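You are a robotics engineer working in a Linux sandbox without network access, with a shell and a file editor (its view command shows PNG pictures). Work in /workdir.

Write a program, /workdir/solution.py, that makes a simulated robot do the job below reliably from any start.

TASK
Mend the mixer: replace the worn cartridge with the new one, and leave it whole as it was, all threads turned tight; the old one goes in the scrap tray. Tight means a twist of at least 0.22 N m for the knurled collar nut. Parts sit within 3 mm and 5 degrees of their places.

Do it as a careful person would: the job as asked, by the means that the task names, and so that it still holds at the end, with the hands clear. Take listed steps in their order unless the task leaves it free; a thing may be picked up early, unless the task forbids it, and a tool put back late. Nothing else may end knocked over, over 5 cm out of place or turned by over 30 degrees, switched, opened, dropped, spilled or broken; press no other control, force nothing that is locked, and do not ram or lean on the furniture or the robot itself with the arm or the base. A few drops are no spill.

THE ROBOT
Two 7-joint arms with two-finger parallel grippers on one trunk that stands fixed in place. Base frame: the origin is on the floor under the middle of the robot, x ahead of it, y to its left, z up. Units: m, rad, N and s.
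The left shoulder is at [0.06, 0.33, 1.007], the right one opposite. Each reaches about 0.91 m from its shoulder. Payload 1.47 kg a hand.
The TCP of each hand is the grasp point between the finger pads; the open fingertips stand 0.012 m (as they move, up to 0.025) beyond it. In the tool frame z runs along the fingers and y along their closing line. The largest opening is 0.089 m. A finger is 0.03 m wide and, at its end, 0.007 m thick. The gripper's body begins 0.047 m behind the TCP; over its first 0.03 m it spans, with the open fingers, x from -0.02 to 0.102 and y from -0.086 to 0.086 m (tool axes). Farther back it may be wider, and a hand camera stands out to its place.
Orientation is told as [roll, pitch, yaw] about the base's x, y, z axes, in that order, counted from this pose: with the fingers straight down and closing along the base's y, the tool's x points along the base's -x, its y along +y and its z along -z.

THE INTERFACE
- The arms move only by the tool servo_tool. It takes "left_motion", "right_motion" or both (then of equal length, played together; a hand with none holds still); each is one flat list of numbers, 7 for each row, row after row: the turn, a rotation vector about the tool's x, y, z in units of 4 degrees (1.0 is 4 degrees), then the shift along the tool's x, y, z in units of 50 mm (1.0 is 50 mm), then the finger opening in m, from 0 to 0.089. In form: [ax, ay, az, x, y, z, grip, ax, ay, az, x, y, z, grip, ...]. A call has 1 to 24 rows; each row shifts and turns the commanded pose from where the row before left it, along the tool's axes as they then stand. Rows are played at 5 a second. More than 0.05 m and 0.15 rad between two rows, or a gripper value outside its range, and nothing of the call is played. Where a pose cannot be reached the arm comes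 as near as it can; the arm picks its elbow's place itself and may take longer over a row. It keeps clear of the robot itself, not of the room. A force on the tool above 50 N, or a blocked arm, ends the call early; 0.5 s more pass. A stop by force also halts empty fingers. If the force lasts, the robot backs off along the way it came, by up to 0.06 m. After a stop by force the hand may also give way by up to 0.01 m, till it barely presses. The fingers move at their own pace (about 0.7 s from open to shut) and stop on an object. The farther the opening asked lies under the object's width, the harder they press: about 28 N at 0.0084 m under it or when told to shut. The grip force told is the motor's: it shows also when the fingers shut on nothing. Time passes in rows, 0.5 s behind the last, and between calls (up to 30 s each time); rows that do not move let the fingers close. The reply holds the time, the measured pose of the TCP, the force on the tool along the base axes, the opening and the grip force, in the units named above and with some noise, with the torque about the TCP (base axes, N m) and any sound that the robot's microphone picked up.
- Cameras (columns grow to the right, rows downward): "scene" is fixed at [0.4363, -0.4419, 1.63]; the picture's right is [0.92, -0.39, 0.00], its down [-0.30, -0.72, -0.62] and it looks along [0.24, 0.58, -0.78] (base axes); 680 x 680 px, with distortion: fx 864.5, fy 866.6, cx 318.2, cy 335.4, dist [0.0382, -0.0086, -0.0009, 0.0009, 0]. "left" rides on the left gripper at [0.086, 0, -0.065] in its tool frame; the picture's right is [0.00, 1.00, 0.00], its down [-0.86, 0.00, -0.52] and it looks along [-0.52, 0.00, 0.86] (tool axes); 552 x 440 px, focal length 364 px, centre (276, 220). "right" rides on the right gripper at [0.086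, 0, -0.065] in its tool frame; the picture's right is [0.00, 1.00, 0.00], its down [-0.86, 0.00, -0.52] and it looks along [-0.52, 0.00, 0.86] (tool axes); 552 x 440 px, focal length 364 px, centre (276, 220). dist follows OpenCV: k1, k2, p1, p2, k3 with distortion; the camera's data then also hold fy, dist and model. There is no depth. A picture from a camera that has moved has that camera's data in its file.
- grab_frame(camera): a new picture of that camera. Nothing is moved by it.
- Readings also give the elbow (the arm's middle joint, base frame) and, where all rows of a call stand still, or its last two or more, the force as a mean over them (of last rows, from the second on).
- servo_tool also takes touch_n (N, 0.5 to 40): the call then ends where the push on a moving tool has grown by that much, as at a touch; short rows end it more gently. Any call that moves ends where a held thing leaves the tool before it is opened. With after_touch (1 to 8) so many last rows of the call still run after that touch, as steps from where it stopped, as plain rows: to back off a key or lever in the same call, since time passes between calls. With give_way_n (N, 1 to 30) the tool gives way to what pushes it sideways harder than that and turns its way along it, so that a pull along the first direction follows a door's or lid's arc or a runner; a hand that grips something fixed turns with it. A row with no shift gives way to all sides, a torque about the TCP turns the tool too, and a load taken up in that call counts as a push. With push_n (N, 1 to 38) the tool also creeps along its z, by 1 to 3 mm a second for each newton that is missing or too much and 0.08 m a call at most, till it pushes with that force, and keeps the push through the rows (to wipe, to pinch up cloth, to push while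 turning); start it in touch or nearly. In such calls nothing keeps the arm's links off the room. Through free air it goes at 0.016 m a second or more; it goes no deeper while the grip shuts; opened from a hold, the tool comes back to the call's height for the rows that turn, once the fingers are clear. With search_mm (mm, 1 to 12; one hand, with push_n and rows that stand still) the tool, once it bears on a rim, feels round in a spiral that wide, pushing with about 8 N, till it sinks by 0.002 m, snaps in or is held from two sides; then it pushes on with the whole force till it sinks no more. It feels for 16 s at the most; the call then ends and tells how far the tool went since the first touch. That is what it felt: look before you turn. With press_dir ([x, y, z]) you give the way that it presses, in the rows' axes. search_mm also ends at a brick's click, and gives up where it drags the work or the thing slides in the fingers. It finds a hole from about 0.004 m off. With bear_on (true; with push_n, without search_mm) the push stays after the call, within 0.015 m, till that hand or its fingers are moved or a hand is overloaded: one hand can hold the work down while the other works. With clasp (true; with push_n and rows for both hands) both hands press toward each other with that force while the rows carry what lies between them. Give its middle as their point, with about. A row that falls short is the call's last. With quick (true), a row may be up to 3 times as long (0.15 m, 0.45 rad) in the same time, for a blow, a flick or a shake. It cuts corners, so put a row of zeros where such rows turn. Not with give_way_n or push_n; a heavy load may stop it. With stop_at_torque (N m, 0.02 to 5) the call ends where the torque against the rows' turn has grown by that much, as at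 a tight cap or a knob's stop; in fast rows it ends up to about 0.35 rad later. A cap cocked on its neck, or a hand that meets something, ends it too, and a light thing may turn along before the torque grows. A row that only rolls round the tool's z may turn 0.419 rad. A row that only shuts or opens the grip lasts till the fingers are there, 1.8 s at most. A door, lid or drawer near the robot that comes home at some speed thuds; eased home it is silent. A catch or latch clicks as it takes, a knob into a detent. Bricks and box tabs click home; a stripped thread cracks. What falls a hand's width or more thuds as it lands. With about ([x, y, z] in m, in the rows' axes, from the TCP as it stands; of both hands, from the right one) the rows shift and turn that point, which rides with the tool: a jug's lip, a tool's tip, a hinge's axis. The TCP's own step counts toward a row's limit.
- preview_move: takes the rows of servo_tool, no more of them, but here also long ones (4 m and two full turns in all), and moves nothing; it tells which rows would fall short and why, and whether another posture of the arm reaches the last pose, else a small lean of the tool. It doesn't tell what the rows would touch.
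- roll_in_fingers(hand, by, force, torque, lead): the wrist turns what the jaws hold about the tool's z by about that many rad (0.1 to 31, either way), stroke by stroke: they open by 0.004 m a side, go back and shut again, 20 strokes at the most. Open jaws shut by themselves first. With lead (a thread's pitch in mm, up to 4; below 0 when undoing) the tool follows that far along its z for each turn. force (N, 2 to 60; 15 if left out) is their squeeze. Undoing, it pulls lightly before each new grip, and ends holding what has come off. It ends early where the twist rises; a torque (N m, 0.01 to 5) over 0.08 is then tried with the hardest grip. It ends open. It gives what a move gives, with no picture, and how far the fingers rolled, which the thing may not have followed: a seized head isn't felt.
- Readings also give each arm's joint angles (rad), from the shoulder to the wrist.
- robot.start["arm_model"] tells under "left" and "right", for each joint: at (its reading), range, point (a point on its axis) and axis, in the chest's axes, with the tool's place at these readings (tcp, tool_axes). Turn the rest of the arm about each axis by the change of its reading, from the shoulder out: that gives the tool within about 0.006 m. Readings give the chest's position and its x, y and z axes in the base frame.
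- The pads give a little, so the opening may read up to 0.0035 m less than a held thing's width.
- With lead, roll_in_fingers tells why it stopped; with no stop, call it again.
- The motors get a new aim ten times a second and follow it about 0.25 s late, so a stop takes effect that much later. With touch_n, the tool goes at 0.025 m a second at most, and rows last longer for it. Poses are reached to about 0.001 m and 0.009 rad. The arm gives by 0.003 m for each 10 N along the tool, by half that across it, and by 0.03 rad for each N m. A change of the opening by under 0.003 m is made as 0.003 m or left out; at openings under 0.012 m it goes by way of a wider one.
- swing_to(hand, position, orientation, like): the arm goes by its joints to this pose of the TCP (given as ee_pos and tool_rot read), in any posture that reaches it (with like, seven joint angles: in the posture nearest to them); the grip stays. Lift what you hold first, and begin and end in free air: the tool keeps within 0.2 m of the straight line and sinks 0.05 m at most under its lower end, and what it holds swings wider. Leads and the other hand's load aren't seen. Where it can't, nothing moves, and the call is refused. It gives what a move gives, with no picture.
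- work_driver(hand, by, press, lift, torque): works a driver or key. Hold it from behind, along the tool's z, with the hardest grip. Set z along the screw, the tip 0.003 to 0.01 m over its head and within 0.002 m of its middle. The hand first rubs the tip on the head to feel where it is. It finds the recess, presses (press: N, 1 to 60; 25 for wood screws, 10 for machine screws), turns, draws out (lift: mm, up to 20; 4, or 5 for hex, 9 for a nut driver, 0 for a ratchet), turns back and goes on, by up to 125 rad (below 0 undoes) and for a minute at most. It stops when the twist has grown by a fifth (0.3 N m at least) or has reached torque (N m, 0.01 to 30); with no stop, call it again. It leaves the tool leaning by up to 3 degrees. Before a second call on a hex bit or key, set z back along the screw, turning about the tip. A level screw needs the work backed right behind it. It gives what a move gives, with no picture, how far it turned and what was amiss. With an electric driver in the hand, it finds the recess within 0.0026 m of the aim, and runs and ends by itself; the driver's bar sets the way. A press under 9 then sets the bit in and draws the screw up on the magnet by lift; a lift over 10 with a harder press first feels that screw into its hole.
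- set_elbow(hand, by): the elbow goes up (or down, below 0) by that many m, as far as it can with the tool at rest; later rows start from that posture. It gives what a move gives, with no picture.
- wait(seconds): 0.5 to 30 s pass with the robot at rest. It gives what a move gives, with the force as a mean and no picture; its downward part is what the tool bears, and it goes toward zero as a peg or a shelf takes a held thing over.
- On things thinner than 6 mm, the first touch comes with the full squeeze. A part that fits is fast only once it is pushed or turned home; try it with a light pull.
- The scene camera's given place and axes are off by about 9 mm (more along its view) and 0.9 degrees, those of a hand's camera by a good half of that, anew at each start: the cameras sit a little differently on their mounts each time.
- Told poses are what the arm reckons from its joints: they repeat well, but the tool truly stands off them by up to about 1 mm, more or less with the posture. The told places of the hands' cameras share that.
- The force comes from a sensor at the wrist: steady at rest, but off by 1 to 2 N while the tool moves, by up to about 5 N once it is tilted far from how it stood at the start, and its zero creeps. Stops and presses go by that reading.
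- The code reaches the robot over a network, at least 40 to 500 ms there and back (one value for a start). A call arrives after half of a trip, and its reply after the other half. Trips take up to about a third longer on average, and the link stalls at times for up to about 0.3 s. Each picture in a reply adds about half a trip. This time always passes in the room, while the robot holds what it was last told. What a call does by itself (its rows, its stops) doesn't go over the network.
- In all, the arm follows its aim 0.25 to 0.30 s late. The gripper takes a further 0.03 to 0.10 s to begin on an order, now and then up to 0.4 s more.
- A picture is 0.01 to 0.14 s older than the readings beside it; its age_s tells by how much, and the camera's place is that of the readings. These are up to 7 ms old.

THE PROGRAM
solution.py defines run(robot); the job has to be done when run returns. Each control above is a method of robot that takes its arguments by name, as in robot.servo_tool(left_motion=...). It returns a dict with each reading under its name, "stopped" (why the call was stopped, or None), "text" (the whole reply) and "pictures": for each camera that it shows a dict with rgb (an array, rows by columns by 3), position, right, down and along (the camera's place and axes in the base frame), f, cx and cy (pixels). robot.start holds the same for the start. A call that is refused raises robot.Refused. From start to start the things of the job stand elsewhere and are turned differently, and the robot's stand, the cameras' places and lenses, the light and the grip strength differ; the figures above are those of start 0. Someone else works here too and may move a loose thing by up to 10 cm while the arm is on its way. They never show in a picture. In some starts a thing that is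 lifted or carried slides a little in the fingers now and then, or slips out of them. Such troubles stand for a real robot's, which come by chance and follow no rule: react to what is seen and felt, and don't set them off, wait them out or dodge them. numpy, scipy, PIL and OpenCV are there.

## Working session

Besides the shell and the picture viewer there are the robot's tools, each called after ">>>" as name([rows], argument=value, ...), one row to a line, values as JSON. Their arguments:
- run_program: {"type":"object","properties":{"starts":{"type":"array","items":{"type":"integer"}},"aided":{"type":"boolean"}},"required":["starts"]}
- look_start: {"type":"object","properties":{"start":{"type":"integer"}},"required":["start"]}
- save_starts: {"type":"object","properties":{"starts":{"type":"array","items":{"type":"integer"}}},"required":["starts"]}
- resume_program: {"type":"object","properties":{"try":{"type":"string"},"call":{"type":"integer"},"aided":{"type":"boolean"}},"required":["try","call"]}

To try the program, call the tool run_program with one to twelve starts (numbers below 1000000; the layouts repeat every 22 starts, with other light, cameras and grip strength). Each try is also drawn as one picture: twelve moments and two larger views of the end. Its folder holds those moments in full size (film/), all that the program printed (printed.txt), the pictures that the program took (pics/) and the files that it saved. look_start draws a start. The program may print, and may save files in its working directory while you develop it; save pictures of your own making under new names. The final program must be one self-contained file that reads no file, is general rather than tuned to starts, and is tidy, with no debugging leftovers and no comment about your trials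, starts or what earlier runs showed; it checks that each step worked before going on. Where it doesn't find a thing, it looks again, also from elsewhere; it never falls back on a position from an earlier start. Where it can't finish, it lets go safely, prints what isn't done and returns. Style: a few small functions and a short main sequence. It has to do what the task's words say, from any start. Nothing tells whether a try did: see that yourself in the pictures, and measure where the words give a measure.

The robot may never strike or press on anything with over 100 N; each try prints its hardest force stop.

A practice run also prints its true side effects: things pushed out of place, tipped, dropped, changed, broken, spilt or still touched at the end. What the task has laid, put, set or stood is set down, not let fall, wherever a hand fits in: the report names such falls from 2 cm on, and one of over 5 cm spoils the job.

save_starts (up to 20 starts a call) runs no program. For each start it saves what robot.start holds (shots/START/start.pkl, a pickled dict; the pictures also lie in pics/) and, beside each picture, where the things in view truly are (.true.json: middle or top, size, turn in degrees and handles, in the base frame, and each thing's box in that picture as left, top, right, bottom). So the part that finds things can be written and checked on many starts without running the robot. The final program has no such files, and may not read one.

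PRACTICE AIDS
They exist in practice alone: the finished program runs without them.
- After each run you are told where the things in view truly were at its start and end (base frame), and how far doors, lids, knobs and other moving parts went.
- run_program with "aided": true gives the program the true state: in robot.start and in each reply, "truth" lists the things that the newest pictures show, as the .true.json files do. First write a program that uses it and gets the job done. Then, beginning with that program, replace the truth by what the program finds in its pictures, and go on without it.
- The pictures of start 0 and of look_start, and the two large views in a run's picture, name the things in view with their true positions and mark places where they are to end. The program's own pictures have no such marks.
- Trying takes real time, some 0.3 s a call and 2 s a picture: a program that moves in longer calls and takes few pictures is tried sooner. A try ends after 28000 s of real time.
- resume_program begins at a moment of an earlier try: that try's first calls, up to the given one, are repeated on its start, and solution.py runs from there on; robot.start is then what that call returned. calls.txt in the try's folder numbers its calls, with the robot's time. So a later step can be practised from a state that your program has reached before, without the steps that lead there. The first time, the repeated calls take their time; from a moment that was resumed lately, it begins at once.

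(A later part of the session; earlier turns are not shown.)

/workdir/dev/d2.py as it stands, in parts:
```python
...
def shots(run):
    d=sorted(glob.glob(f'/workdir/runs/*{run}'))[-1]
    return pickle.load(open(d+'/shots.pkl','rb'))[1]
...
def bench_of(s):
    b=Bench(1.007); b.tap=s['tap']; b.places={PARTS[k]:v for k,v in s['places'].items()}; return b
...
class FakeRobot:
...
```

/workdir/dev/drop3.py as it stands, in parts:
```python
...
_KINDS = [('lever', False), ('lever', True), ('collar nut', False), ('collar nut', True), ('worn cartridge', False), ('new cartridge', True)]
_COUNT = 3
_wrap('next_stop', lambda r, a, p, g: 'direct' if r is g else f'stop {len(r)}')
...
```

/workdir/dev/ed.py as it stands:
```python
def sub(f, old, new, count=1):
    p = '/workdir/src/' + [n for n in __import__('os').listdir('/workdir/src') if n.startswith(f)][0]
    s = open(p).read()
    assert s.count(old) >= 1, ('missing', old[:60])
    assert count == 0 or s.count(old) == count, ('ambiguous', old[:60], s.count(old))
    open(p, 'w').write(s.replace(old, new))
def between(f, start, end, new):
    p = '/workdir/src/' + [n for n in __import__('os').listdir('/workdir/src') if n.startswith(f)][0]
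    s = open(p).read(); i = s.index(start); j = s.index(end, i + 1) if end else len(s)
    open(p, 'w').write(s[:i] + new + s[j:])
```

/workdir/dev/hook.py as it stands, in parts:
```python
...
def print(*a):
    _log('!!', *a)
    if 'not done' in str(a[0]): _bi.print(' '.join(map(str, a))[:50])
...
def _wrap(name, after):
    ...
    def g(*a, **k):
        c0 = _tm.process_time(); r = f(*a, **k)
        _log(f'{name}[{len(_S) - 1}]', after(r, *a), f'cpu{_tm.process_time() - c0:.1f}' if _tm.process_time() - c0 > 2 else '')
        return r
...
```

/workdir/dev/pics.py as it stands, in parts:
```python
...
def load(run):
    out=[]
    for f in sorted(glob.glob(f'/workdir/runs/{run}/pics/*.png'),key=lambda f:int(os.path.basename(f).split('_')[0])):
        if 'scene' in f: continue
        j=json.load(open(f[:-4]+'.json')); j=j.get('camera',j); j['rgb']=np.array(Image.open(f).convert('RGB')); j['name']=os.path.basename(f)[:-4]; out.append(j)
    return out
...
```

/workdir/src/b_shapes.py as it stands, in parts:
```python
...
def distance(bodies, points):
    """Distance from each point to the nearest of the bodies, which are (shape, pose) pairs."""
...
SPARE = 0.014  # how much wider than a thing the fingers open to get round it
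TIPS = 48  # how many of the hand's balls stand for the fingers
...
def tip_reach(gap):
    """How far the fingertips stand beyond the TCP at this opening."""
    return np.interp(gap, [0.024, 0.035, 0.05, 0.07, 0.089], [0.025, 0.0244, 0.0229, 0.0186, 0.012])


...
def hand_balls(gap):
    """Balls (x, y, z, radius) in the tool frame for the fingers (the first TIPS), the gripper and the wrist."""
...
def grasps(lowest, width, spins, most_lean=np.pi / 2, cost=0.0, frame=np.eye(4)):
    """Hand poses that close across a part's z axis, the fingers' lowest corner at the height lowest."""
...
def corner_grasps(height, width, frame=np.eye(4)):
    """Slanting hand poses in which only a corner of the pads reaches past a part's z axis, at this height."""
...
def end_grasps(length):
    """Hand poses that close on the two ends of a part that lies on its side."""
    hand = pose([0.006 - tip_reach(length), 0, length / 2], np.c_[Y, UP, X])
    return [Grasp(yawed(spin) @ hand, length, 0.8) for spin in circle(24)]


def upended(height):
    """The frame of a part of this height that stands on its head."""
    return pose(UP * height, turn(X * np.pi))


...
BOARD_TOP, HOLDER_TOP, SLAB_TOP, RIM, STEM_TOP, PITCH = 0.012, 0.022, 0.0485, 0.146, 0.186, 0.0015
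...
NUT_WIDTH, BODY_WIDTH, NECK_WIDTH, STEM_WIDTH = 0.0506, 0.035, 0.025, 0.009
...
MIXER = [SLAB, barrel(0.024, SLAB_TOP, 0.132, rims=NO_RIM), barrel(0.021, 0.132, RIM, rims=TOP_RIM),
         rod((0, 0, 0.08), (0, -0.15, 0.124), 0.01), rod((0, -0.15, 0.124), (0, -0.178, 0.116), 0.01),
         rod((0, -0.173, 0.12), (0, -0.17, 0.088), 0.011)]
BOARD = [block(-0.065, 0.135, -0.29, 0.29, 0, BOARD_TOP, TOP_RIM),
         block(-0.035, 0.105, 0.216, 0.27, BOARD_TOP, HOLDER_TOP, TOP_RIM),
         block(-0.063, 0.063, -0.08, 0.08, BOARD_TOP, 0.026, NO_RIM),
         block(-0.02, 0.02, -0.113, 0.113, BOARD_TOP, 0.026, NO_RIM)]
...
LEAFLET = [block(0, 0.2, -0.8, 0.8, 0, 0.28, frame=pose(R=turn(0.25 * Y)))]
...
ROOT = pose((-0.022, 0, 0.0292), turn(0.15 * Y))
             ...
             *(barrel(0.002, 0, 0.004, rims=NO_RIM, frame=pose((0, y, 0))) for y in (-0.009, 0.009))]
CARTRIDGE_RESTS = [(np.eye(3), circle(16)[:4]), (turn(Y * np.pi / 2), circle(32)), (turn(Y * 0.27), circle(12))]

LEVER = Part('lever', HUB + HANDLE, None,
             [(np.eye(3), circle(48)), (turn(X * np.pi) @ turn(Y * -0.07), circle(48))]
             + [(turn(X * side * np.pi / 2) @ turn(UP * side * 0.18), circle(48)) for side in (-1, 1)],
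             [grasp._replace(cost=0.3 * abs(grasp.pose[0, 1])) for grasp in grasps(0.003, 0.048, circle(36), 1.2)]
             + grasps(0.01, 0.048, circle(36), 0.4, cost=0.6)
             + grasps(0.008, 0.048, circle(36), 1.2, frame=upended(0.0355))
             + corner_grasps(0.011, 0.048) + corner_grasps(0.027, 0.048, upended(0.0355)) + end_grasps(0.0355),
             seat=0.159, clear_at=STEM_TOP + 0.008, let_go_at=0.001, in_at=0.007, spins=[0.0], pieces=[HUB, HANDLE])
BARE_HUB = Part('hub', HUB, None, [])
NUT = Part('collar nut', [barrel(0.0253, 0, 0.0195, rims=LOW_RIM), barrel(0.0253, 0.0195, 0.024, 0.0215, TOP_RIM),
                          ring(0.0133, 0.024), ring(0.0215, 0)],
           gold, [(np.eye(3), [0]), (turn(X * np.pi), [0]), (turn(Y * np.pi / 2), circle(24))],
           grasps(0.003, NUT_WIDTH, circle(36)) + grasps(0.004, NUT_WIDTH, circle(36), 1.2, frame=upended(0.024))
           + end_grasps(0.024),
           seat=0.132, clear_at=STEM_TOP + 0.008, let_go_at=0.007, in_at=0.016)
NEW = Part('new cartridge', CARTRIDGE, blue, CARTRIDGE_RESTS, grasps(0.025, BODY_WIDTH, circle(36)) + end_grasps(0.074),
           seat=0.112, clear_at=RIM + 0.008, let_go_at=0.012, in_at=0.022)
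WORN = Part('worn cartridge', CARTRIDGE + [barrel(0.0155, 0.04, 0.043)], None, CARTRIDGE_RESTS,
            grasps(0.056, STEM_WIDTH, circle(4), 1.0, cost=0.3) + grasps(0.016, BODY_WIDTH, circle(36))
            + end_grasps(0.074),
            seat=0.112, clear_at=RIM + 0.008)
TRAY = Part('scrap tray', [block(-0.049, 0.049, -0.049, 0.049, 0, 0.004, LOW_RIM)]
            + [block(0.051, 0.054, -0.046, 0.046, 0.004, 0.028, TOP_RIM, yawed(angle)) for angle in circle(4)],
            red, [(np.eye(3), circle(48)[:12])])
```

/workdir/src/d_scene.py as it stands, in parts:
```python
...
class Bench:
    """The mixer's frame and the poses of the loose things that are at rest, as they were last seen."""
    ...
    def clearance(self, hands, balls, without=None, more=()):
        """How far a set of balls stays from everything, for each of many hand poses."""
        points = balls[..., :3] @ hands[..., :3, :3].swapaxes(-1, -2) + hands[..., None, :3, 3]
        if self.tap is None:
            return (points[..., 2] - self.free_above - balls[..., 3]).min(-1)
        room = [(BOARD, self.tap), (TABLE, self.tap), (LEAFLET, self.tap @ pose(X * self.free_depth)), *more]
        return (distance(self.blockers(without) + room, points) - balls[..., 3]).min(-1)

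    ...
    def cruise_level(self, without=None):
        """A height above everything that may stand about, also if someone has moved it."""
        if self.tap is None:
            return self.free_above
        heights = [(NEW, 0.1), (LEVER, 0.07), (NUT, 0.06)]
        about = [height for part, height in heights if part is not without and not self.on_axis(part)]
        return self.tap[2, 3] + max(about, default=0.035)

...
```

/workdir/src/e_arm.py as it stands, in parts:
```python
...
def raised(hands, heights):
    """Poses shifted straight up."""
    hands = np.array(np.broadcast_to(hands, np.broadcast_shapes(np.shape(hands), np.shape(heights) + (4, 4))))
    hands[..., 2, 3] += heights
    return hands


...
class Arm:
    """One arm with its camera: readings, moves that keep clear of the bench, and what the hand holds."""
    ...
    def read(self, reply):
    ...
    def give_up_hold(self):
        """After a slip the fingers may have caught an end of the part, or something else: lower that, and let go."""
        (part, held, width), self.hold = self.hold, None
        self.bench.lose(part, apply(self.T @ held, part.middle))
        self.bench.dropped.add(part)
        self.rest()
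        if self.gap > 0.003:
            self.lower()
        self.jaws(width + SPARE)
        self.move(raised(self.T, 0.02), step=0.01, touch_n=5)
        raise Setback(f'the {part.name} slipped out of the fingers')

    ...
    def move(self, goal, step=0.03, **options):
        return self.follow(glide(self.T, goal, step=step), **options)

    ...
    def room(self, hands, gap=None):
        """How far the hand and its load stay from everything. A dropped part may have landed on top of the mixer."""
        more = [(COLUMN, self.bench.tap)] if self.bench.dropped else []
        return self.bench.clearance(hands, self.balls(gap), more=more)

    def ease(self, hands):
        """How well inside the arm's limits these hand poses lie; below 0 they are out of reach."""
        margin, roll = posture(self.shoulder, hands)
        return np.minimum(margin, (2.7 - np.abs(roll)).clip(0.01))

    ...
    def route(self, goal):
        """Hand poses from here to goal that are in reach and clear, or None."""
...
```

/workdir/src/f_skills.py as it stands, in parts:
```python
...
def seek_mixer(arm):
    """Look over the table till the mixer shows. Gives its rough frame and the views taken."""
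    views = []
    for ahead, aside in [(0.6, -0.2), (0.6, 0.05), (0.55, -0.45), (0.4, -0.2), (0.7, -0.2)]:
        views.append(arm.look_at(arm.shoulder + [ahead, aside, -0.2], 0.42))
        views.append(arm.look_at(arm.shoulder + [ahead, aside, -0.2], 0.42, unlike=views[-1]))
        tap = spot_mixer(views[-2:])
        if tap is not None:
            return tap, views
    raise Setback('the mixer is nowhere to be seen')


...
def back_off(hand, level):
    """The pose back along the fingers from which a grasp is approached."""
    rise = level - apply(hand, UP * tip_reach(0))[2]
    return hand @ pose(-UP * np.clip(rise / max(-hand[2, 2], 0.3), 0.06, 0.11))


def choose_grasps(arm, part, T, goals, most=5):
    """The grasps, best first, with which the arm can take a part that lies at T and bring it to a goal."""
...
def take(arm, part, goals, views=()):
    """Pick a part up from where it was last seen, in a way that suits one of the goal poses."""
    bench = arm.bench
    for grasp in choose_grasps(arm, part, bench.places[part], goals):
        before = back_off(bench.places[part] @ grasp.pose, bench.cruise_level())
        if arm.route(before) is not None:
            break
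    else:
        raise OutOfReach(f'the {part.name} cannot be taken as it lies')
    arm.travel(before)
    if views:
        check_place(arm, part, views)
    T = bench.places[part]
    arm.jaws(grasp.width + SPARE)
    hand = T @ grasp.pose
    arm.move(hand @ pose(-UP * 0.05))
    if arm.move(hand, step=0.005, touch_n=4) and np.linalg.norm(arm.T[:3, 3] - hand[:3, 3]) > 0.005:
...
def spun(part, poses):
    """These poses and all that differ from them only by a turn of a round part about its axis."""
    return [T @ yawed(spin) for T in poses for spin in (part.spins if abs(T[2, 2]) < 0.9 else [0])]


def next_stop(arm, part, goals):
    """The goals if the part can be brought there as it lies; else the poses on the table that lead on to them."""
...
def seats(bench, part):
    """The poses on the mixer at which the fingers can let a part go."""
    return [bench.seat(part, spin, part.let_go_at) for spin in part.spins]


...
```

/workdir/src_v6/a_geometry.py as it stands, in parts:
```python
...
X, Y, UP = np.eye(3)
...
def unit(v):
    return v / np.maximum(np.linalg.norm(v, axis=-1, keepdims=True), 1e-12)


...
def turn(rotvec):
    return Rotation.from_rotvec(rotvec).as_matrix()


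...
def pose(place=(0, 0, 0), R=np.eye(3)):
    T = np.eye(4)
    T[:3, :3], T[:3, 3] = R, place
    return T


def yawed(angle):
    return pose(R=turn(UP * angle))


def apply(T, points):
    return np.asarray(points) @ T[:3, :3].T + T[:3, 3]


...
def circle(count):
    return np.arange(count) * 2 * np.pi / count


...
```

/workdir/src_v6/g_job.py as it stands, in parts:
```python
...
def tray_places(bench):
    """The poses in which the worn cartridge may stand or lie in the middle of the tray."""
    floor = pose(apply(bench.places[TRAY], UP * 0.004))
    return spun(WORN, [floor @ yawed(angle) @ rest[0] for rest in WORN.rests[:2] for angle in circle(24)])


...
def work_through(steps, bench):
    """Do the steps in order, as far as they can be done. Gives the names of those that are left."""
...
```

>>> run_program(starts=[300,301,302,303,304,305,306,307], aided=true)

```text
start 300: the program ran to its end; ended at 537 s after 267 calls; force stops 0; side effects: none; picture: runs/057_start300/film.png
truly, at the start (base frame, m): new cartridge middle [0.643, 0.214, 0.789], turned 135.0 degrees; knurled collar nut middle [0.68, 0.07, 0.884], turned -90.0 degrees; tap lever middle [0.644, 0.07, 0.921], turned -90.0 degrees; scrap tray inside top [0.755, -0.162, 0.756], turned -90.0 degrees
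truly, at the end (base frame, m): new cartridge middle [0.677, 0.121, 0.829], turned -167.0 degrees; knurled collar nut middle [0.667, 0.13, 0.802], turned -171.0 degrees; tap lever middle [0.553, 0.19, 0.762], turned -29.0 degrees; worn cartridge middle [0.759, -0.162, 0.793], turned -105.0 degrees; scrap tray inside top [0.755, -0.162, 0.756], turned -90.0 degrees
not done: fitting the new cartridge, tightening th

start 301: the program ran to its end; ended at 865 s after 551 calls; force stops 0; side effects: none; picture: runs/057_start301/film.png
truly, at the start (base frame, m): new cartridge middle [0.578, 0.28, 0.777], turned -140.0 degrees; knurled collar nut middle [0.68, 0.17, 0.884], turned -90.0 degrees; tap lever middle [0.644, 0.17, 0.921], turned -90.0 degrees; scrap tray inside top [0.755, -0.062, 0.756], turned -90.0 degrees
truly, at the end (base frame, m): knurled collar nut middle [0.68, 0.17, 0.885], turned 162.0 degrees; tap lever middle [0.644, 0.171, 0.921], turned -92.0 degrees; worn cartridge middle [0.757, -0.062, 0.793], turned -30.0 degrees; scrap tray inside top [0.755, -0.062, 0.756], turned -90.0 degrees
truly, parts that move: laser bracket slides from 0 (shut) to 160 (open) mm: -0 at the start, -0 to -0 on the way, -0 at the end

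start 302: the program ran to its end; ended at 1549 s after 682 calls; force stops 0; side effects: tap worn was dropped, not set down; picture: runs/057_start302/film.png
truly, at the start (base frame, m): new cartridge middle [0.59, 0.311, 0.777], turned -139.0 degrees; knurled collar nut middle [0.68, 0.07, 0.884], turned -90.0 degrees; tap lever middle [0.644, 0.07, 0.921], turned -90.0 degrees; scrap tray inside top [0.755, -0.162, 0.756], turned -90.0 degrees
truly, at the end (base frame, m): new cartridge middle [0.68, 0.069, 0.889], turned 91.0 degrees; knurled collar nut middle [0.68, 0.069, 0.885], turned 59.0 degrees; tap lever middle [0.645, 0.118, 0.812], turned -85.0 degrees; worn cartridge middle [0.786, 0.034, 0.77], turned -66.0 degrees; scrap tray inside top [0.755, -0.162, 0.756], turned -90.0 degrees
not done: scrapping the worn cartridge, refitting

start 303: the program ran to its end; ended at 861 s after 361 calls; force stops 0; side effects: none; picture: runs/057_start303/film.png
truly, at the start (base frame, m): new cartridge middle [0.718, 0.207, 0.789], turned 62.0 degrees; knurled collar nut middle [0.68, 0.07, 0.884], turned -90.0 degrees; tap lever middle [0.644, 0.07, 0.921], turned -90.0 degrees; scrap tray inside top [0.755, -0.162, 0.756], turned -90.0 degrees
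truly, at the end (base frame, m): new cartridge middle [0.801, 0.062, 0.77], turned -62.0 degrees; worn cartridge middle [0.758, -0.165, 0.793], turned -90.0 degrees; scrap tray inside top [0.755, -0.162, 0.756], turned -90.0 degrees
not done: fitting the new cartridge, tightening th

start 304: the program ran to its end; ended at 1331 s after 666 calls; force stops 0; side effects: tap worn was dropped, not set down; tap lever was dropped, not set down; tap collar was dropped, not set down; picture: runs/057_start304/film.png
truly, at the start (base frame, m): new cartridge middle [0.659, 0.219, 0.789], turned -127.0 degrees; knurled collar nut middle [0.68, 0.07, 0.884], turned -90.0 degrees; tap lever middle [0.644, 0.07, 0.921], turned -90.0 degrees; scrap tray inside top [0.755, -0.162, 0.756], turned -90.0 degrees
truly, at the end (base frame, m): knurled collar nut middle [0.681, 0.071, 0.885], turned 117.0 degrees; tap lever middle [0.645, 0.07, 0.921], turned -89.0 degrees; worn cartridge middle [0.886, 0.041, 0.758], turned -175.0 degrees; scrap tray inside top [0.755, -0.162, 0.756], turned -90.0 degrees
not done: scrapping the worn cartridge

start 305: the program ran to its end; ended at 1053 s after 580 calls; force stops 0; side effects: tap worn was dropped, not set down; picture: runs/057_start305/film.png
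truly, at the start (base frame, m): new cartridge middle [0.561, 0.283, 0.757], turned -93.0 degrees; knurled collar nut middle [0.68, 0.07, 0.884], turned -90.0 degrees; tap lever middle [0.644, 0.07, 0.921], turned -90.0 degrees; scrap tray inside top [0.755, -0.162, 0.756], turned -90.0 degrees; mixer tap middle [0.68, 0.026, 0.819], turned -90.0 degrees
truly, at the end (base frame, m): knurled collar nut middle [0.681, 0.07, 0.885], turned 48.0 degrees; tap lever middle [0.645, 0.07, 0.921], turned -90.0 degrees; worn cartridge middle [0.781, 0.031, 0.77], turned -73.0 degrees; scrap tray inside top [0.755, -0.162, 0.756], turned -90.0 degrees
not done: scrapping the worn cartridge

start 306: the program ran to its end; ended at 1100 s after 644 calls; force stops 0; side effects: none; picture: runs/057_start306/film.png
truly, at the start (base frame, m): new cartridge middle [0.569, 0.221, 0.777], turned 58.0 degrees; knurled collar nut middle [0.68, 0.07, 0.884], turned -90.0 degrees; tap lever middle [0.644, 0.07, 0.921], turned -90.0 degrees; scrap tray inside top [0.755, -0.162, 0.756], turned -90.0 degrees
truly, at the end (base frame, m): knurled collar nut middle [0.68, 0.069, 0.885], turned 1.0 degrees; tap lever middle [0.645, 0.07, 0.921], turned -92.0 degrees; worn cartridge middle [0.758, -0.163, 0.793], turned -90.0 degrees; scrap tray inside top [0.755, -0.162, 0.756], turned -90.0 degrees

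start 307: the program ran to its end; ended at 3368 s after 1036 calls; force stops 0; side effects: tap lever on the floor; tap collar was dropped, not set down; tap lever was dropped, not set down; picture: runs/057_start307/film.png
truly, at the start (base frame, m): new cartridge middle [0.627, 0.232, 0.789], turned 93.0 degrees; knurled collar nut middle [0.68, 0.07, 0.884], turned -90.0 degrees; tap lever middle [0.644, 0.07, 0.921], turned -90.0 degrees; scrap tray inside top [0.755, -0.162, 0.756], turned -90.0 degrees
truly, at the end (base frame, m): new cartridge middle [0.681, 0.069, 0.889], turned -88.0 degrees; knurled collar nut middle [0.681, 0.07, 0.885], turned -4.0 degrees; tap lever middle [0.141, 0.428, 0.019], turned 49.0 degrees
not done: refitting the lever
```

```bash
cd /workdir; for s in 300 302 303 304 305 307; do echo "== $s"; grep "DROP\|!!\|locate.*\(lever\|worn\|new\|collar\)" runs/057_start$s/log.txt | sed 's/the //; s/ out of the fingers//; s/ true / /; s/err.*y\(-\?[0-9]*\) t\([0-9]*\) sup/t\2/; s/cpu.*//; s/locate//; s/cartridge//; s/cannot be taken as it lies/NOGRASP/; s/is nowhere to be seen/NOWHERE/' | awk '{$1="";k=substr($0,index($0,"]")+1); print}' | cut -c1-75 | awk -v s=$s '/DROP/{p=1} p' | uniq | head -24 | tr '\n' ';' | cut -c1-1250; echo; done
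```

```text
== 300
 DROP ('lever', False) [0.67 0.13 0.96]; !! lever slipped; [11] lever [0.553, 0.19, 0.762] y-29 t0 t1 [0.49, 0.38]; DROP ('collar nut', False) [0.67 0.15 0.94]; !! collar nut slipped; [14] collar [0.667, 0.128, 0.802] y-168 t180 t180 [0.43, 0.58]; [22] worn c [0.759, -0.162, 0.793] y-105 t0 t1 [0.41, 0.37]; [24] new ca [0.638, 0.216, 0.788] y139 t15 t15 [0.5, 0.46]; DROP ('new ', True) [0.66 0.13 0.94]; !! new slipped; [28] new ca [0.677, 0.121, 0.829] y-167 t46 t45 [0.25, 0.51]; [30] new ca [0.677, 0.121, 0.829] y-167 t46 t47 [0.23, 0.24]; !! new NOGRASP; [32] new ca [0.677, 0.121, 0.829] y-167 t46 t45 [0.27, 0.36]; [34] new ca [0.677, 0.121, 0.829] y-167 t46 t47 [0.21, 0.23]; !! new NOGRASP; !! not done: fitting new , tightening the collar nut, refitting the lever;

== 302
 DROP ('collar nut', False) [0.69 0.19 0.88]; !! collar nut slipped; [15] collar [0.692, 0.24, 0.764] y160 t180 t179 [0.41, 0.5]; DROP ('worn ', False) [ 0.71 -0.02 0.97]; !! worn slipped; [24] worn c [0.786, 0.034, 0.77] y-65 t90 t90 [0.37, 0.18]; [26] worn c [0.786, 0.034, 0.77] y-65 t90 t90 [0.3, 0.3]; !! worn NOGRASP; [30] worn c [0.786, 0.034, 0.77] y-65 t90 t90 [0.24, 0.38]; [32] worn c [0.786, 0.034, 0.77] y-65 t90 t90 [0.29, 0.31]; !! worn NOGRASP; [34] new ca [0.59, 0.311, 0.777] y-139 t0 t0 [0.5, 0.5]; [40] collar [0.692, 0.24, 0.764] y160 t180 t179 [0.47, 0.33]; [46] collar [0.724, 0.531, 0.765] y-149 t91 t92 [0.33, 0.56]; [53] lever [0.618, 0.431, 0.762] y-32 t0 t1 [0.57, 0.59]; DROP ('lever', True) [0.68 0.07 0.98]; !! lever slipped; [57] lever [0.645, 0.118, 0.812] y-85 t0 t6 [0.4, 0.17]; [59] lever [0.645, 0.118, 0.812] y-85 t0 t4 [0.45, 0.34]; !! lever NOGRASP; [61] lever [0.645, 0.118, 0.812] y-85 t0 t1 [0.38, 0.36]; [63] lever [0.645, 0.118, 0.812] y-85 t0 t4 [0.47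, 0.34]; !! lever NOGRASP; !! not done: scrapping worn , refitting the lever;

== 303
 DROP ('collar nut', False) [0.69 0.22 0.88]; !! collar nut slipped; [54] worn c [0.758, -0.165, 0.793] y-90 t0 t1 [0.17, 0.44]; [56] new ca [0.711, 0.212, 0.788] y62 t15 t14 [0.44, 0.55]; DROP ('new ', True) [0.69 0.11 0.96]; !! new slipped; [60] new ca [0.801, 0.062, 0.77] y-62 t90 t90 [0.34, 0.33]; [62] new ca [0.801, 0.062, 0.77] y-62 t90 t92 [0.17, 0.33]; !! new NOGRASP; [64] new ca [0.801, 0.062, 0.77] y-62 t90 t89 [0.23, 0.49]; [66] new ca [0.801, 0.062, 0.77] y-62 t90 t92 [0.32, 0.23]; !! new NOGRASP; !! not done: fitting new , tightening the collar nut, refitting the lever;

== 304
 DROP ('collar nut', False) [0.69 0.22 0.89]; !! collar nut slipped; [14] collar [0.675, 0.297, 0.772] y-155 t0 t1 [0.53, 0.5]; DROP ('worn ', False) [ 0.72 -0.06 0.96]; !! worn slipped; [25] worn c [0.886, 0.041, 0.758] y-175 t90 t90 [0.32, 0.29]; [27] worn c [0.886, 0.041, 0.758] y-175 t90 t90 [0.22, 0.37]; !! worn NOGRASP; [31] worn c [0.886, 0.041, 0.758] y-175 t90 t91 [0.24, 0.37]; [33] worn c [0.886, 0.041, 0.758] y-175 t90 t90 [0.2, 0.4]; !! worn NOGRASP; [35] new ca [0.666, 0.215, 0.788] y-125 t15 t15 [0.34, 0.52]; [42] collar [0.675, 0.297, 0.772] y-155 t0 t1 [0.59, 0.54]; [48] lever [0.619, 0.431, 0.762] y-29 t0 t1 [0.46, 0.38]; DROP ('lever', True) [0.68 0.07 0.97]; !! lever slipped; [52] lever [0.574, 0.214, 0.755] y-61 t27 t26 [0.32, 0.38]; [58] lever [0.645, 0.07, 0.922] y-89 t0 t1 [0.45, 0.45]; [60] lever [0.645, 0.07, 0.921] y-89 t0 t5 [0.32, 0.34]; !! not done: scrapping worn;

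== 305
 DROP ('collar nut', False) [0.69 0.16 0.93]; !! collar nut slipped; [14] collar [0.687, 0.142, 0.802] y111 t0 t0 [0.52, 0.56]; DROP ('worn ', False) [ 0.71 -0.03 0.97]; !! worn slipped; [23] worn c [0.781, 0.031, 0.77] y-73 t90 t90 [0.31, 0.18]; [25] worn c [0.781, 0.031, 0.77] y-73 t90 t89 [0.28, 0.53]; !! worn NOGRASP; [29] worn c [0.781, 0.031, 0.77] y-73 t90 t87 [0.35, 0.23]; [31] worn c [0.781, 0.031, 0.77] y-73 t90 t89 [0.28, 0.55]; !! worn NOGRASP; [33] new ca [0.561, 0.283, 0.757] y-93 t90 t90 [0.55, 0.44]; [39] collar [0.687, 0.142, 0.802] y111 t0 t0 [0.61, 0.62]; DROP ('collar nut', True) [0.69 0.14 0.89]; !! collar nut slipped; [43] collar [0.687, 0.142, 0.802] y114 t0 t0 [0.77, 0.59]; !! collar nut NOWHERE; [49] collar [0.565, -0.001, 0.765] y-121 t91 t91 [0.54, 0.54]; [55] lever [0.621, 0.43, 0.762] y-29 t0 t1 [0.52, 0.55]; [61] lever [0.645, 0.07, 0.922] y-90 t0 t1 [0.45, 0.52]; [63] lever [0.645, 0.07, 0.921] y-90 t0 t1 [0.3, 0.47]; !! not done: scrapping worn;

== 307
 DROP ('lever', False) [0.67 0.14 0.96]; !! lever slipped; [11] lever [0.569, 0.2, 0.762] y9 t0 t1 [0.41, 0.59]; [22] worn c [0.756, -0.16, 0.793] y-90 t0 t1 [0.28, 0.43]; [24] new ca [0.493, 0.318, 0.758] y8 t90 t90 [0.46, 0.54]; [31] collar [0.622, 0.43, 0.752] y-155 t0 t1 [0.65, 0.79]; DROP ('collar nut', True) [0.68 0.07 0.97]; !! collar nut slipped; [35] collar [0.671, 0.123, 0.802] y141 t0 t1 [0.62, 0.65]; !! collar nut slipped; [38] collar [0.678, 0.12, 0.802] y135 t0 t1 [0.46, 0.61]; [44] lever [0.569, 0.2, 0.762] y9 t0 t1 [0.68, 0.61]; DROP ('lever', True) [0.68 0.07 0.98]; !! lever slipped; [71] lever [0.141, 0.428, 0.019] y49 t175 t164 [0.2, 0.15, 0.18, 0.16]; [103] lever [0.141, 0.428, 0.019] y49 t175 t156 [0.17, 0.14, 0.17, 0.12]; !! lever NOGRASP; [141] lever [0.141, 0.428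, 0.019] y49 t175 t8 [0.12, 0.21, 0.1, 0.16]; !! lever NOWHERE; !! lever NOGRASP; !! not done: refitting lever;
```

```bash
cd /workdir; python3 - <<'E'
import glob,re,collections
n=0; ev=collections.defaultdict(list)
for d in sorted(glob.glob('runs/0[2-5]*')):
    try: L=open(d+'/log.txt').read().splitlines()
    except: continue
    if any('DROP' in l for l in L) or not any('survey' in l for l in L): continue
    ty=[float(re.search(r'tap \[\s*\S+\s+(\S+)',l).group(1)) for l in L if 'survey[' in l][-1]
    n+=1
    for i,l in enumerate(L):
        m=re.search(r'!! the (.*) slipped',l)
        if m:
            k=m.group(1)[:4]; p=[re.search(r'true \[(.*?)\]',x) for x in L[i:] if 'locate[' in x and '] '+k in x]
            p=[round(float(v),3) for v in p[0].group(1).split(',')] if p and p[0] else None
            ev[k].append('?' if p is None else '%d,%d'%((p[0]-0.68)*100,(p[1]-ty)*100)+('F' if p[2]<0.5 else 'S' if p[2]>0.795 else ''))
print(n,'runs')
for k,v in ev.items(): print(k,len(v),' '.join(v))
c=collections.Counter(l.strip() for f in glob.glob('runs/05[24]*/printed.txt')+glob.glob('runs/049*/printed.txt') for l in open(f) if 'slipped' in l); print(c)
E
```

```text
72 runs
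coll 12 3,46 1,44 0,0S 3,46 ? -5,45 -5,45 0,13 0,0S -3,18 1,16 0,7S
leve 10 -9,40 2,16 -5,36 -10,3 -11,0 -6,37 -14,31 -8,-4 -10,-4 -12,0
worn 3 0,0S 0,0S 0,0S
new  4 -15,12 ? 0,1S -11,11
Counter({'the collar nut slipped out of the fingers': 4, 'the new cartridge slipped out of the fingers': 4, 'the lever slipped out of the fingers': 1, 'the worn cartridge slipped out of the fingers': 1})
```

```bash
cd /workdir; export OMP_NUM_THREADS=1 OPENBLAS_NUM_THREADS=1; cat > dev/q9.py <<'E'
exec(open('/workdir/dev/d2.py').read())
def last(run,name):
    S=shots(run); return [s for s in S if name in s['places'] and 'sighting' in s['tag'] or 'locate' in s['tag'] and name in s['places']]
cases=[('057_start302',WORN,26),('057_start305',WORN,25),('057_start303',NEW,62),('057_start304',WORN,27)]
rng=np.random.default_rng(0)
for run,part,i in cases:
    s=shots(run)[i]; b=bench_of(s); T=b.places[part]
    print(run[-3:],apply(T,part.middle).round(3),'axis',T[:3,2].round(2),end=' ')
    for side in ('left','right'):
        a=Arm(FakeRobot(),side,b); N=6000
        z=T[:3,2]; y0=unit(np.cross(UP,z)); H=[];Q=[]
        for _ in range(N):
            lean,roll,at,depth=rng.uniform(-1.3,1.3),rng.uniform(-0.7,0.7),rng.uniform(0.01,0.04),rng.uniform(0.003,0.012)
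            R=turn(z*roll)@turn(y0*lean)@np.c_[np.cross(y0,-UP),y0,-UP]@turn(UP*np.pi*rng.integers(2))
            c=apply(T,UP*at)
            # corner of the pad that leads
            H.append(pose(c-R[:,2]*(tip_reach(0.035)-depth)-R[:,0]*0.012*np.sign(-R[2,0])*min(abs(lean)*2,1),R)); Q.append((lean,roll,depth))
        H=np.array(H);Q=np.array(Q)
        e=np.minimum(a.ease(H),a.ease(raised(H,0.045))); ok=e>0
        for spare in (0.014,0.008):
            c=b.clearance(H[ok],hand_balls(0.035+spare),without=part)>0.001
            q=Q[ok][c]
            print(side[0],ok.sum(),c.sum(),(np.degrees([np.abs(q[:,0]).min(),np.abs(q[:,1]).min()]).round()) if len(q) else '',end=' ')
    print()
E
python3 dev/q9.py
```

```text
302 [0.786 0.035 0.77 ] axis [0.91 0.41 0.01] l 1607 3 [33.  6.] l 1607 3 [33.  6.] r 890 25 [19.  4.] r 890 27 [19.  4.] 
305 [0.78  0.031 0.769] axis [0.96 0.27 0.  ] l 1689 2 [30.  7.] l 1689 2 [30.  7.] r 986 32 [16.  3.] r 986 33 [16.  3.] 
303 [0.801 0.062 0.77 ] axis [ 0.89  0.46 -0.01] l 1607 0  l 1607 0  r 645 7 [34. 10.] r 645 7 [34. 10.] 
304 [0.884 0.043 0.76 ] axis [-0.09  1.   -0.  ] l 0 0  l 0 0  r 0 0  r 0 0  
```

```bash
cd /workdir; export OMP_NUM_THREADS=1 OPENBLAS_NUM_THREADS=1; cp -r src src_v7; cat > /tmp/t6.py <<'E'
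exec(open('/workdir/dev/ed.py').read())
sub('b', '''CARTRIDGE_RESTS = [(np.eye(3), circle(16)[:4]), (turn(Y * np.pi / 2), circle(32)), (turn(Y * 0.27), circle(12))]
''', '''CARTRIDGE_RESTS = [(np.eye(3), circle(16)[:4]), (turn(Y * np.pi / 2), circle(32)), (turn(Y * 0.27), circle(12))]
AWKWARD_GRASPS = end_grasps(0.074) + grasps(0.048, BODY_WIDTH, circle(36), cost=0.8, frame=upended(0.074))
''')
sub('b', "grasps(0.025, BODY_WIDTH, circle(36)) + end_grasps(0.074),", "grasps(0.025, BODY_WIDTH, circle(36)) + AWKWARD_GRASPS,")
sub('b', "\n            + end_grasps(0.074),\n            seat=0.112, clear_at=RIM + 0.008)", "\n            + AWKWARD_GRASPS,\n            seat=0.112, clear_at=RIM + 0.008)")
sub('b', '''corner_grasps(0.027, 0.048, upended(0.0355)) + end_grasps(0.0355),
''', '''corner_grasps(0.027, 0.048, upended(0.0355)) + end_grasps(0.0355)
             + grasps(-0.009, 0.0164, circle(2), 0.8, cost=3.0, frame=ROOT @ pose(-0.022 * X)),
''')
E
python3 /tmp/t6.py; cat > dev/q10.py <<'E'
exec(open('/workdir/dev/d2.py').read())
print(len(NEW.grasps),len(WORN.grasps),len(LEVER.grasps))
cases=[('057_start302',WORN,26),('057_start305',WORN,25),('057_start303',NEW,62),('057_start302',LEVER,59),('057_start300',NEW,28)]
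for run,part,i in cases[int(sys.argv[1])::2]:
    s=shots(run)[i+1]; b=bench_of(s); T=b.places[part]; out=[run[-3:],part.name[:4]]
    for side in ('left','right'):
        a=Arm(FakeRobot(),side,b); a.T=a.home; a.roll=0; t0=time.time()
        if side=='right' and part is WORN: goals=tray_places(b)
        elif side=='left' and part is not WORN: goals=seats(b,part)
        else: goals=spun(part,[pose([0.565,0,0.74])@yawed(k)@r[0] for r in part.rests for k in circle(12)])
        try:
            st=next_stop(a,part,goals); g=choose_grasps(a,part,T,st)
            out+=[side,'direct' if st is goals else 'via',[(int(np.degrees(np.arccos(-(T@k.pose)[2,2]))),k.width,int(a.route(back_off(T@k.pose,b.cruise_level())) is not None)) for k in g[:3]],round(time.time()-t0)]
        except Setback as e: out+=[side,'NO',round(time.time()-t0)]
    print(*out)
E
python3 dev/q10.py 0 & python3 dev/q10.py 1; wait
```

```text
1248 1292 1018
305 worn left NO 12 right NO 13
302 leve left direct [(21, 0.0164, 1), (10, 0.0164, 1)] 1 right direct [(21, 0.0164, 1), (10, 0.0164, 1), (32, 0.0164, 1)] 1
1248 1292 1018
302 worn left NO 12 right NO 13
303 new  left NO 9 right NO 8
300 new  left NO 9 right NO 9
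```

```bash
cd /workdir; export OMP_NUM_THREADS=1 OPENBLAS_NUM_THREADS=1; cat > dev/q11.py <<'E'
exec(open('/workdir/dev/d2.py').read())
for run,part,i in [('057_start302',WORN,26),('057_start305',WORN,25),('057_start303',NEW,62)]:
    s=shots(run)[i+1]; b=bench_of(s); T=b.places[part]; a=Arm(FakeRobot(),'right',b)
    G=[g for g in part.grasps if T[2] @ g.pose[:, 2] < -0.35 and abs(T[2] @ g.pose[:, 1]) < 0.5]
    H=T@np.array([g.pose for g in G]); B=np.array([back_off(h,b.cruise_level()) for h in H])
    e=np.min([a.ease(p) for p in (H,B,raised(H,.045))],0)
    balls=np.array([np.r_[hand_balls(g.width + SPARE), hand_balls(g.width)[:TIPS]] for g in G])
    c=b.clearance(H,balls,without=part); k=[j for j in np.argsort(-c) if e[j]>0][:3]
    print(run[-3:],len(G),(e>0).sum(),'depth',round(b.free_depth,3),end=' ')
    for j in k:
        d=b.clearance(H[j][None],balls[j][:,None,:],without=part) if 0 else None
        P=apply(H[j],balls[j][:,:3]); names={'mix':(MIXER,b.tap),'brd':(BOARD,b.tap),'leaf':(LEAFLET,b.tap@pose(X*b.free_depth))}
        print('[lean%d roll%d'%(np.degrees(np.arccos(-H[j][2,2])),np.degrees(np.arcsin(H[j][2,1]))),{n:round(float((distance([o],P)-balls[j][:,3]).min())*1000,1) for n,o in names.items()},end='] ')
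    print()
E
python3 dev/q11.py
```

```text
302 182 24 depth 0.145 [lean24 roll-9 {'mix': -3.1, 'brd': -4.7, 'leaf': 15.1}] [lean29 roll-19 {'mix': 0.1, 'brd': -5.7, 'leaf': 6.1}] [lean36 roll-29 {'mix': 3.4, 'brd': -5.9, 'leaf': -2.8}] 
305 181 28 depth 0.145 [lean28 roll-25 {'mix': 1.1, 'brd': -5.5, 'leaf': -5.8}] [lean23 roll-5 {'mix': -8.0, 'brd': -5.9, 'leaf': 29.1}] [lean27 roll-15 {'mix': -8.6, 'brd': -5.4, 'leaf': 22.0}] 
303 167 14 depth 0.145 [lean33 roll-10 {'mix': -2.3, 'brd': -1.5, 'leaf': 15.0}] [lean37 roll-20 {'mix': 2.5, 'brd': -6.0, 'leaf': 4.9}] [lean31 roll0 {'mix': -20.4, 'brd': 2.5, 'leaf': 25.1}] 
```

```bash
cd /workdir; python3 - <<'E'
exec(open('/workdir/dev/ed.py').read())
sub('b','AWKWARD_GRASPS = end_grasps(0.074) + grasps(0.048, BODY_WIDTH, circle(36), cost=0.8, frame=upended(0.074))\n','')
sub('b','AWKWARD_GRASPS','end_grasps(0.074)',2)
E
diff -r src_v7 src; cat > dev/resume.py <<'E'

def _run(robot):
    s = _pk.load(open(f'/workdir/runs/{_RUN}/shots.pkl', 'rb'))[1][_SHOT] if 0 else _STATE
    robot.start.setdefault('arm_model', {k: {'point': [[0.06, 0.33 * g, 0.0]]} for k, g in (('left', 1), ('right', -1))})
    bench = Bench(free_above=1.007)
    left, right = Arm(robot, 'left', bench), Arm(robot, 'right', bench)
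    left.partner, right.partner = right, left
    names = {p.name: p for p in (LEVER, NUT, NEW, WORN, TRAY)}
    left.mount, bench.tap, bench.places = np.array(s['mount']), np.array(s['tap']), {names[k]: np.array(v) for k, v in s['places'].items()}
    left.grip, left.heard, bench.untouched = left.gap, 'pop', set()
    print(work_through([('j', fit_lever, left), ('k', clear_away, left)], bench))
_wrap('next_stop', lambda r, a, p, g: 'direct' if r is g else f'stop {len(r)}')
E
python3 - <<'E'
import pickle
s=pickle.load(open('/workdir/runs/057_start302/shots.pkl','rb'))[1][60]
st={'mount':s['mount'].tolist(),'tap':s['tap'].tolist(),'places':{k:v.tolist() for k,v in s['places'].items()}}
s=pickle.load(open('/workdir/runs/057_start302/shots.pkl','rb'))[1][57]; st['mount']=s['mount'].tolist(); print(s['side'],s['t'])
open('/workdir/dev/resume.py','a').write('_STATE = '+repr(st)+'\n')
E
grep grab_frame runs/057_start302/calls.txt | sed -n '58p'; dev/build dev/resume.py
```

```text
diff -r src_v7/b_shapes.py src/b_shapes.py
186c186,187
<              + corner_grasps(0.011, 0.048) + corner_grasps(0.027, 0.048, upended(0.0355)) + end_grasps(0.0355),
---
>              + corner_grasps(0.011, 0.048) + corner_grasps(0.027, 0.048, upended(0.0355)) + end_grasps(0.0355)
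>              + grasps(-0.009, 0.0164, circle(2), 0.8, cost=3.0, frame=ROOT @ pose(-0.022 * X)),
left 1409.8
656 1410.2 s grab_frame
1903 solution.py
```

>>> resume_program(try="runs/057_start302", call=655, aided=true)

```text
start 302: the program ran to its end; ended at 1531 s after 57 calls; force stops 0; side effects: tap worn was dropped, not set down; picture: runs/058_start302/film.png
truly, at the start (base frame, m): new cartridge middle [0.59, 0.311, 0.777], turned -139.0 degrees; knurled collar nut middle [0.68, 0.07, 0.884], turned -90.0 degrees; tap lever middle [0.644, 0.07, 0.921], turned -90.0 degrees; scrap tray inside top [0.755, -0.162, 0.756], turned -90.0 degrees
truly, at the end (base frame, m): knurled collar nut middle [0.68, 0.069, 0.885], turned 59.0 degrees; tap lever middle [0.644, 0.069, 0.921], turned -90.0 degrees; worn cartridge middle [0.786, 0.034, 0.77], turned -66.0 degrees; scrap tray inside top [0.755, -0.162, 0.756], turned -90.0 degrees
```

```bash
cd /workdir; cat runs/058_start302/log.txt | cut -c1-140 | head -22
```

```text
1433 locate[1] lever true [0.645, 0.118, 0.812] y-85 t0 err [ 1.1 -3.4 -3.8] y-81 t12 sup [0.38, 0.36] cpu15.9
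1433 next_stop[1] direct 
1462 take[2] l p[0.6369 0.1188 0.8616] lean16 roll-0.50/-0.52 g0.0183 
1463 inspect[3] lever true [0.645, 0.117, 0.833] y-83 t4 err [ 0.  -0.9 -2.3] y-80 t7 in hand [-0.1  0.5 31.7] sup 0.50 
1468 inspect[4] lever true [0.644, 0.071, 0.969] y-92 t3 err [ 0.3 -0.7 -1.9] y-90 t0 in hand [ 0.   0.6 31.9] sup 0.55 
1478 inspect[5] lever true [0.645, 0.07, 0.923] y-92 t2 err [ 0.  -0.9 -2.3] y-90 t1 in hand [-0.3  0.9 32.3] sup 0.63 
1482 release[5] l p[0.6321 0.071  0.9888] lean11 roll-0.45/-0.45 g0.0304 
1493 locate[7] lever true [0.645, 0.069, 0.922] y-90 t0 err [-0.3  1.   0.2] y-90 t3 sup [0.42, 0.47] cpu2.3
1507 touch_top[7] 0.194 0.9 tapz 0.7392 abs 0.1 
1510    ~ heard: snap 
1512 press_home[7] [[0.644, 0.069, 0.921], -90.0, 0] 
1523 locate[9] lever true [0.644, 0.069, 0.921] y-90 t0 err [0.6 1.1 0.1] y-90 t2 sup [0.57, 0.45] cpu2.2
1530 !! []
1530 END cpu 25
```

```bash
cd /workdir; grep -A3 "DROP ('collar nut', True)" runs/057_start305/log.txt | cut -c1-110; python3 - <<'E'
exec(open('/workdir/dev/ed.py').read())
sub('e','''        self.move(raised(self.T, 0.02), step=0.01, touch_n=5)
''','''        higher = raised(self.T, np.arange(0.02, 0.25, 0.01))
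        self.move(higher[np.argmax(self.room(higher) > 0.02)], step=0.01, touch_n=5)
''')
sub('e','''"""After a slip the fingers may have caught an end of the part, or something else: lower that, and let go."""''',
 '''"""After a slip the fingers may have caught an end of the part: lower that, let go and rise clear."""''')
E
sed -i "s/^_KINDS = .*/_KINDS = [('lever', False), ('lever', True), ('collar nut', False), ('collar nut', True)]/; s/^_COUNT = 3/_COUNT = 2/" dev/drop3.py; dev/build dev/drop3.py
```

```text
637 DROP ('collar nut', True) [0.69 0.14 0.89]
642 !! the collar nut slipped out of the fingers
688 locate[43] collar true [0.687, 0.142, 0.802] y114 t0 err [ 1.3  0.4 -1.1] y-90 t0 sup [0.77, 0.59] 
688 next_stop[43] direct 
1924 solution.py
```

>>> run_program(starts=[310,311,312,313,314,315,316,317], aided=true)

```text
start 310: the program ran to its end; ended at 1220 s after 610 calls; force stops 0; side effects: none; picture: runs/059_start310/film.png
truly, at the start (base frame, m): new cartridge middle [0.681, 0.233, 0.789], turned 108.0 degrees; knurled collar nut middle [0.68, 0.07, 0.884], turned -90.0 degrees; tap lever middle [0.644, 0.07, 0.921], turned -90.0 degrees; scrap tray inside top [0.755, -0.162, 0.756], turned -90.0 degrees
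truly, at the end (base frame, m): knurled collar nut middle [0.68, 0.07, 0.885], turned 43.0 degrees; tap lever middle [0.644, 0.072, 0.921], turned -92.0 degrees; worn cartridge middle [0.758, -0.162, 0.793], turned -90.0 degrees; scrap tray inside top [0.755, -0.162, 0.756], turned -90.0 degrees

start 311: the program ran to its end; ended at 1068 s after 593 calls; force stops 0; side effects: none; picture: runs/059_start311/film.png
truly, at the start (base frame, m): new cartridge middle [0.572, 0.121, 0.777], turned 122.0 degrees; knurled collar nut middle [0.68, 0.07, 0.884], turned -90.0 degrees; tap lever middle [0.644, 0.07, 0.921], turned -90.0 degrees; scrap tray inside top [0.755, -0.162, 0.756], turned -90.0 degrees
truly, at the end (base frame, m): knurled collar nut middle [0.68, 0.07, 0.885], turned 164.0 degrees; tap lever middle [0.644, 0.07, 0.921], turned -90.0 degrees; worn cartridge middle [0.757, -0.161, 0.793], turned -90.0 degrees; scrap tray inside top [0.755, -0.162, 0.756], turned -90.0 degrees

start 312: the program ran to its end; ended at 1046 s after 559 calls; force stops 0; side effects: none; picture: runs/059_start312/film.png
truly, at the start (base frame, m): new cartridge middle [0.561, 0.371, 0.757], turned 94.0 degrees; knurled collar nut middle [0.68, 0.12, 0.884], turned -90.0 degrees; tap lever middle [0.644, 0.12, 0.921], turned -90.0 degrees; scrap tray inside top [0.755, -0.112, 0.756], turned -90.0 degrees
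truly, at the end (base frame, m): knurled collar nut middle [0.68, 0.12, 0.885], turned 175.0 degrees; tap lever middle [0.645, 0.12, 0.921], turned -91.0 degrees; worn cartridge middle [0.755, -0.113, 0.793], turned -120.0 degrees; scrap tray inside top [0.755, -0.112, 0.756], turned -90.0 degrees

start 313: the program ran to its end; ended at 921 s after 513 calls; force stops 0; side effects: none; picture: runs/059_start313/film.png
truly, at the start (base frame, m): new cartridge middle [0.57, 0.207, 0.777], turned 88.0 degrees; knurled collar nut middle [0.68, 0.07, 0.884], turned -90.0 degrees; tap lever middle [0.644, 0.07, 0.921], turned -90.0 degrees; scrap tray inside top [0.755, -0.162, 0.756], turned -90.0 degrees
truly, at the end (base frame, m): knurled collar nut middle [0.68, 0.07, 0.885], turned -5.0 degrees; tap lever middle [0.644, 0.07, 0.921], turned -90.0 degrees; worn cartridge middle [0.758, -0.161, 0.793], turned -90.0 degrees; scrap tray inside top [0.755, -0.162, 0.756], turned -90.0 degrees

start 314: the program ran to its end; ended at 1604 s after 695 calls; force stops 0; side effects: none; picture: runs/059_start314/film.png
truly, at the start (base frame, m): new cartridge middle [0.574, 0.312, 0.757], turned 79.0 degrees; knurled collar nut middle [0.68, 0.07, 0.884], turned -90.0 degrees; tap lever middle [0.644, 0.07, 0.921], turned -90.0 degrees; scrap tray inside top [0.755, -0.162, 0.756], turned -90.0 degrees
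truly, at the end (base frame, m): new cartridge middle [0.68, 0.07, 0.889], turned 92.0 degrees; knurled collar nut middle [0.563, -0.011, 0.752], turned 125.0 degrees; tap lever middle [0.64, 0.138, 0.812], turned -81.0 degrees; worn cartridge middle [0.756, -0.162, 0.793], turned -90.0 degrees; scrap tray inside top [0.755, -0.162, 0.756], turned -90.0 degrees
not done: tightening the collar nut, refitting the

start 315: the program ran to its end; ended at 995 s after 621 calls; force stops 0; side effects: none; picture: runs/059_start315/film.png
truly, at the start (base frame, m): new cartridge middle [0.579, 0.266, 0.777], turned 152.0 degrees; knurled collar nut middle [0.68, 0.12, 0.884], turned -90.0 degrees; tap lever middle [0.644, 0.12, 0.921], turned -90.0 degrees; scrap tray inside top [0.755, -0.112, 0.756], turned -90.0 degrees
truly, at the end (base frame, m): knurled collar nut middle [0.68, 0.12, 0.885], turned 41.0 degrees; tap lever middle [0.644, 0.12, 0.921], turned -90.0 degrees; worn cartridge middle [0.756, -0.112, 0.793], turned -120.0 degrees; scrap tray inside top [0.755, -0.112, 0.756], turned -90.0 degrees

start 316: the program ran to its end; ended at 589 s after 254 calls; force stops 0; side effects: none; picture: runs/059_start316/film.png
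truly, at the start (base frame, m): new cartridge middle [0.576, 0.379, 0.757], turned -79.0 degrees; knurled collar nut middle [0.68, 0.17, 0.884], turned -90.0 degrees; tap lever middle [0.644, 0.17, 0.921], turned -90.0 degrees; scrap tray inside top [0.755, -0.062, 0.756], turned -90.0 degrees
truly, at the end (base frame, m): new cartridge middle [0.576, 0.38, 0.757], turned -79.0 degrees; knurled collar nut middle [0.668, 0.254, 0.802], turned 125.0 degrees; tap lever middle [0.627, 0.352, 0.766], turned 90.0 degrees
not done: fitting the new cartridge, tightening th

start 317: the program ran to its end; ended at 1158 s after 649 calls; force stops 0; side effects: none; picture: runs/059_start317/film.png
truly, at the start (base frame, m): new cartridge middle [0.585, 0.43, 0.777], turned -129.0 degrees; knurled collar nut middle [0.68, 0.17, 0.884], turned -90.0 degrees; tap lever middle [0.644, 0.17, 0.921], turned -90.0 degrees; scrap tray inside top [0.755, -0.062, 0.756], turned -90.0 degrees
truly, at the end (base frame, m): knurled collar nut middle [0.681, 0.17, 0.885], turned 1.0 degrees; tap lever middle [0.645, 0.17, 0.921], turned -91.0 degrees; worn cartridge middle [0.756, -0.062, 0.793], turned -30.0 degrees; scrap tray inside top [0.756, -0.062, 0.756], turned -90.0 degrees
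truly, parts that move: laser bracket slides from 0 (shut) to 160 (open) mm: -0 at the start, -0 to -0 on the way, -0 at the end
```

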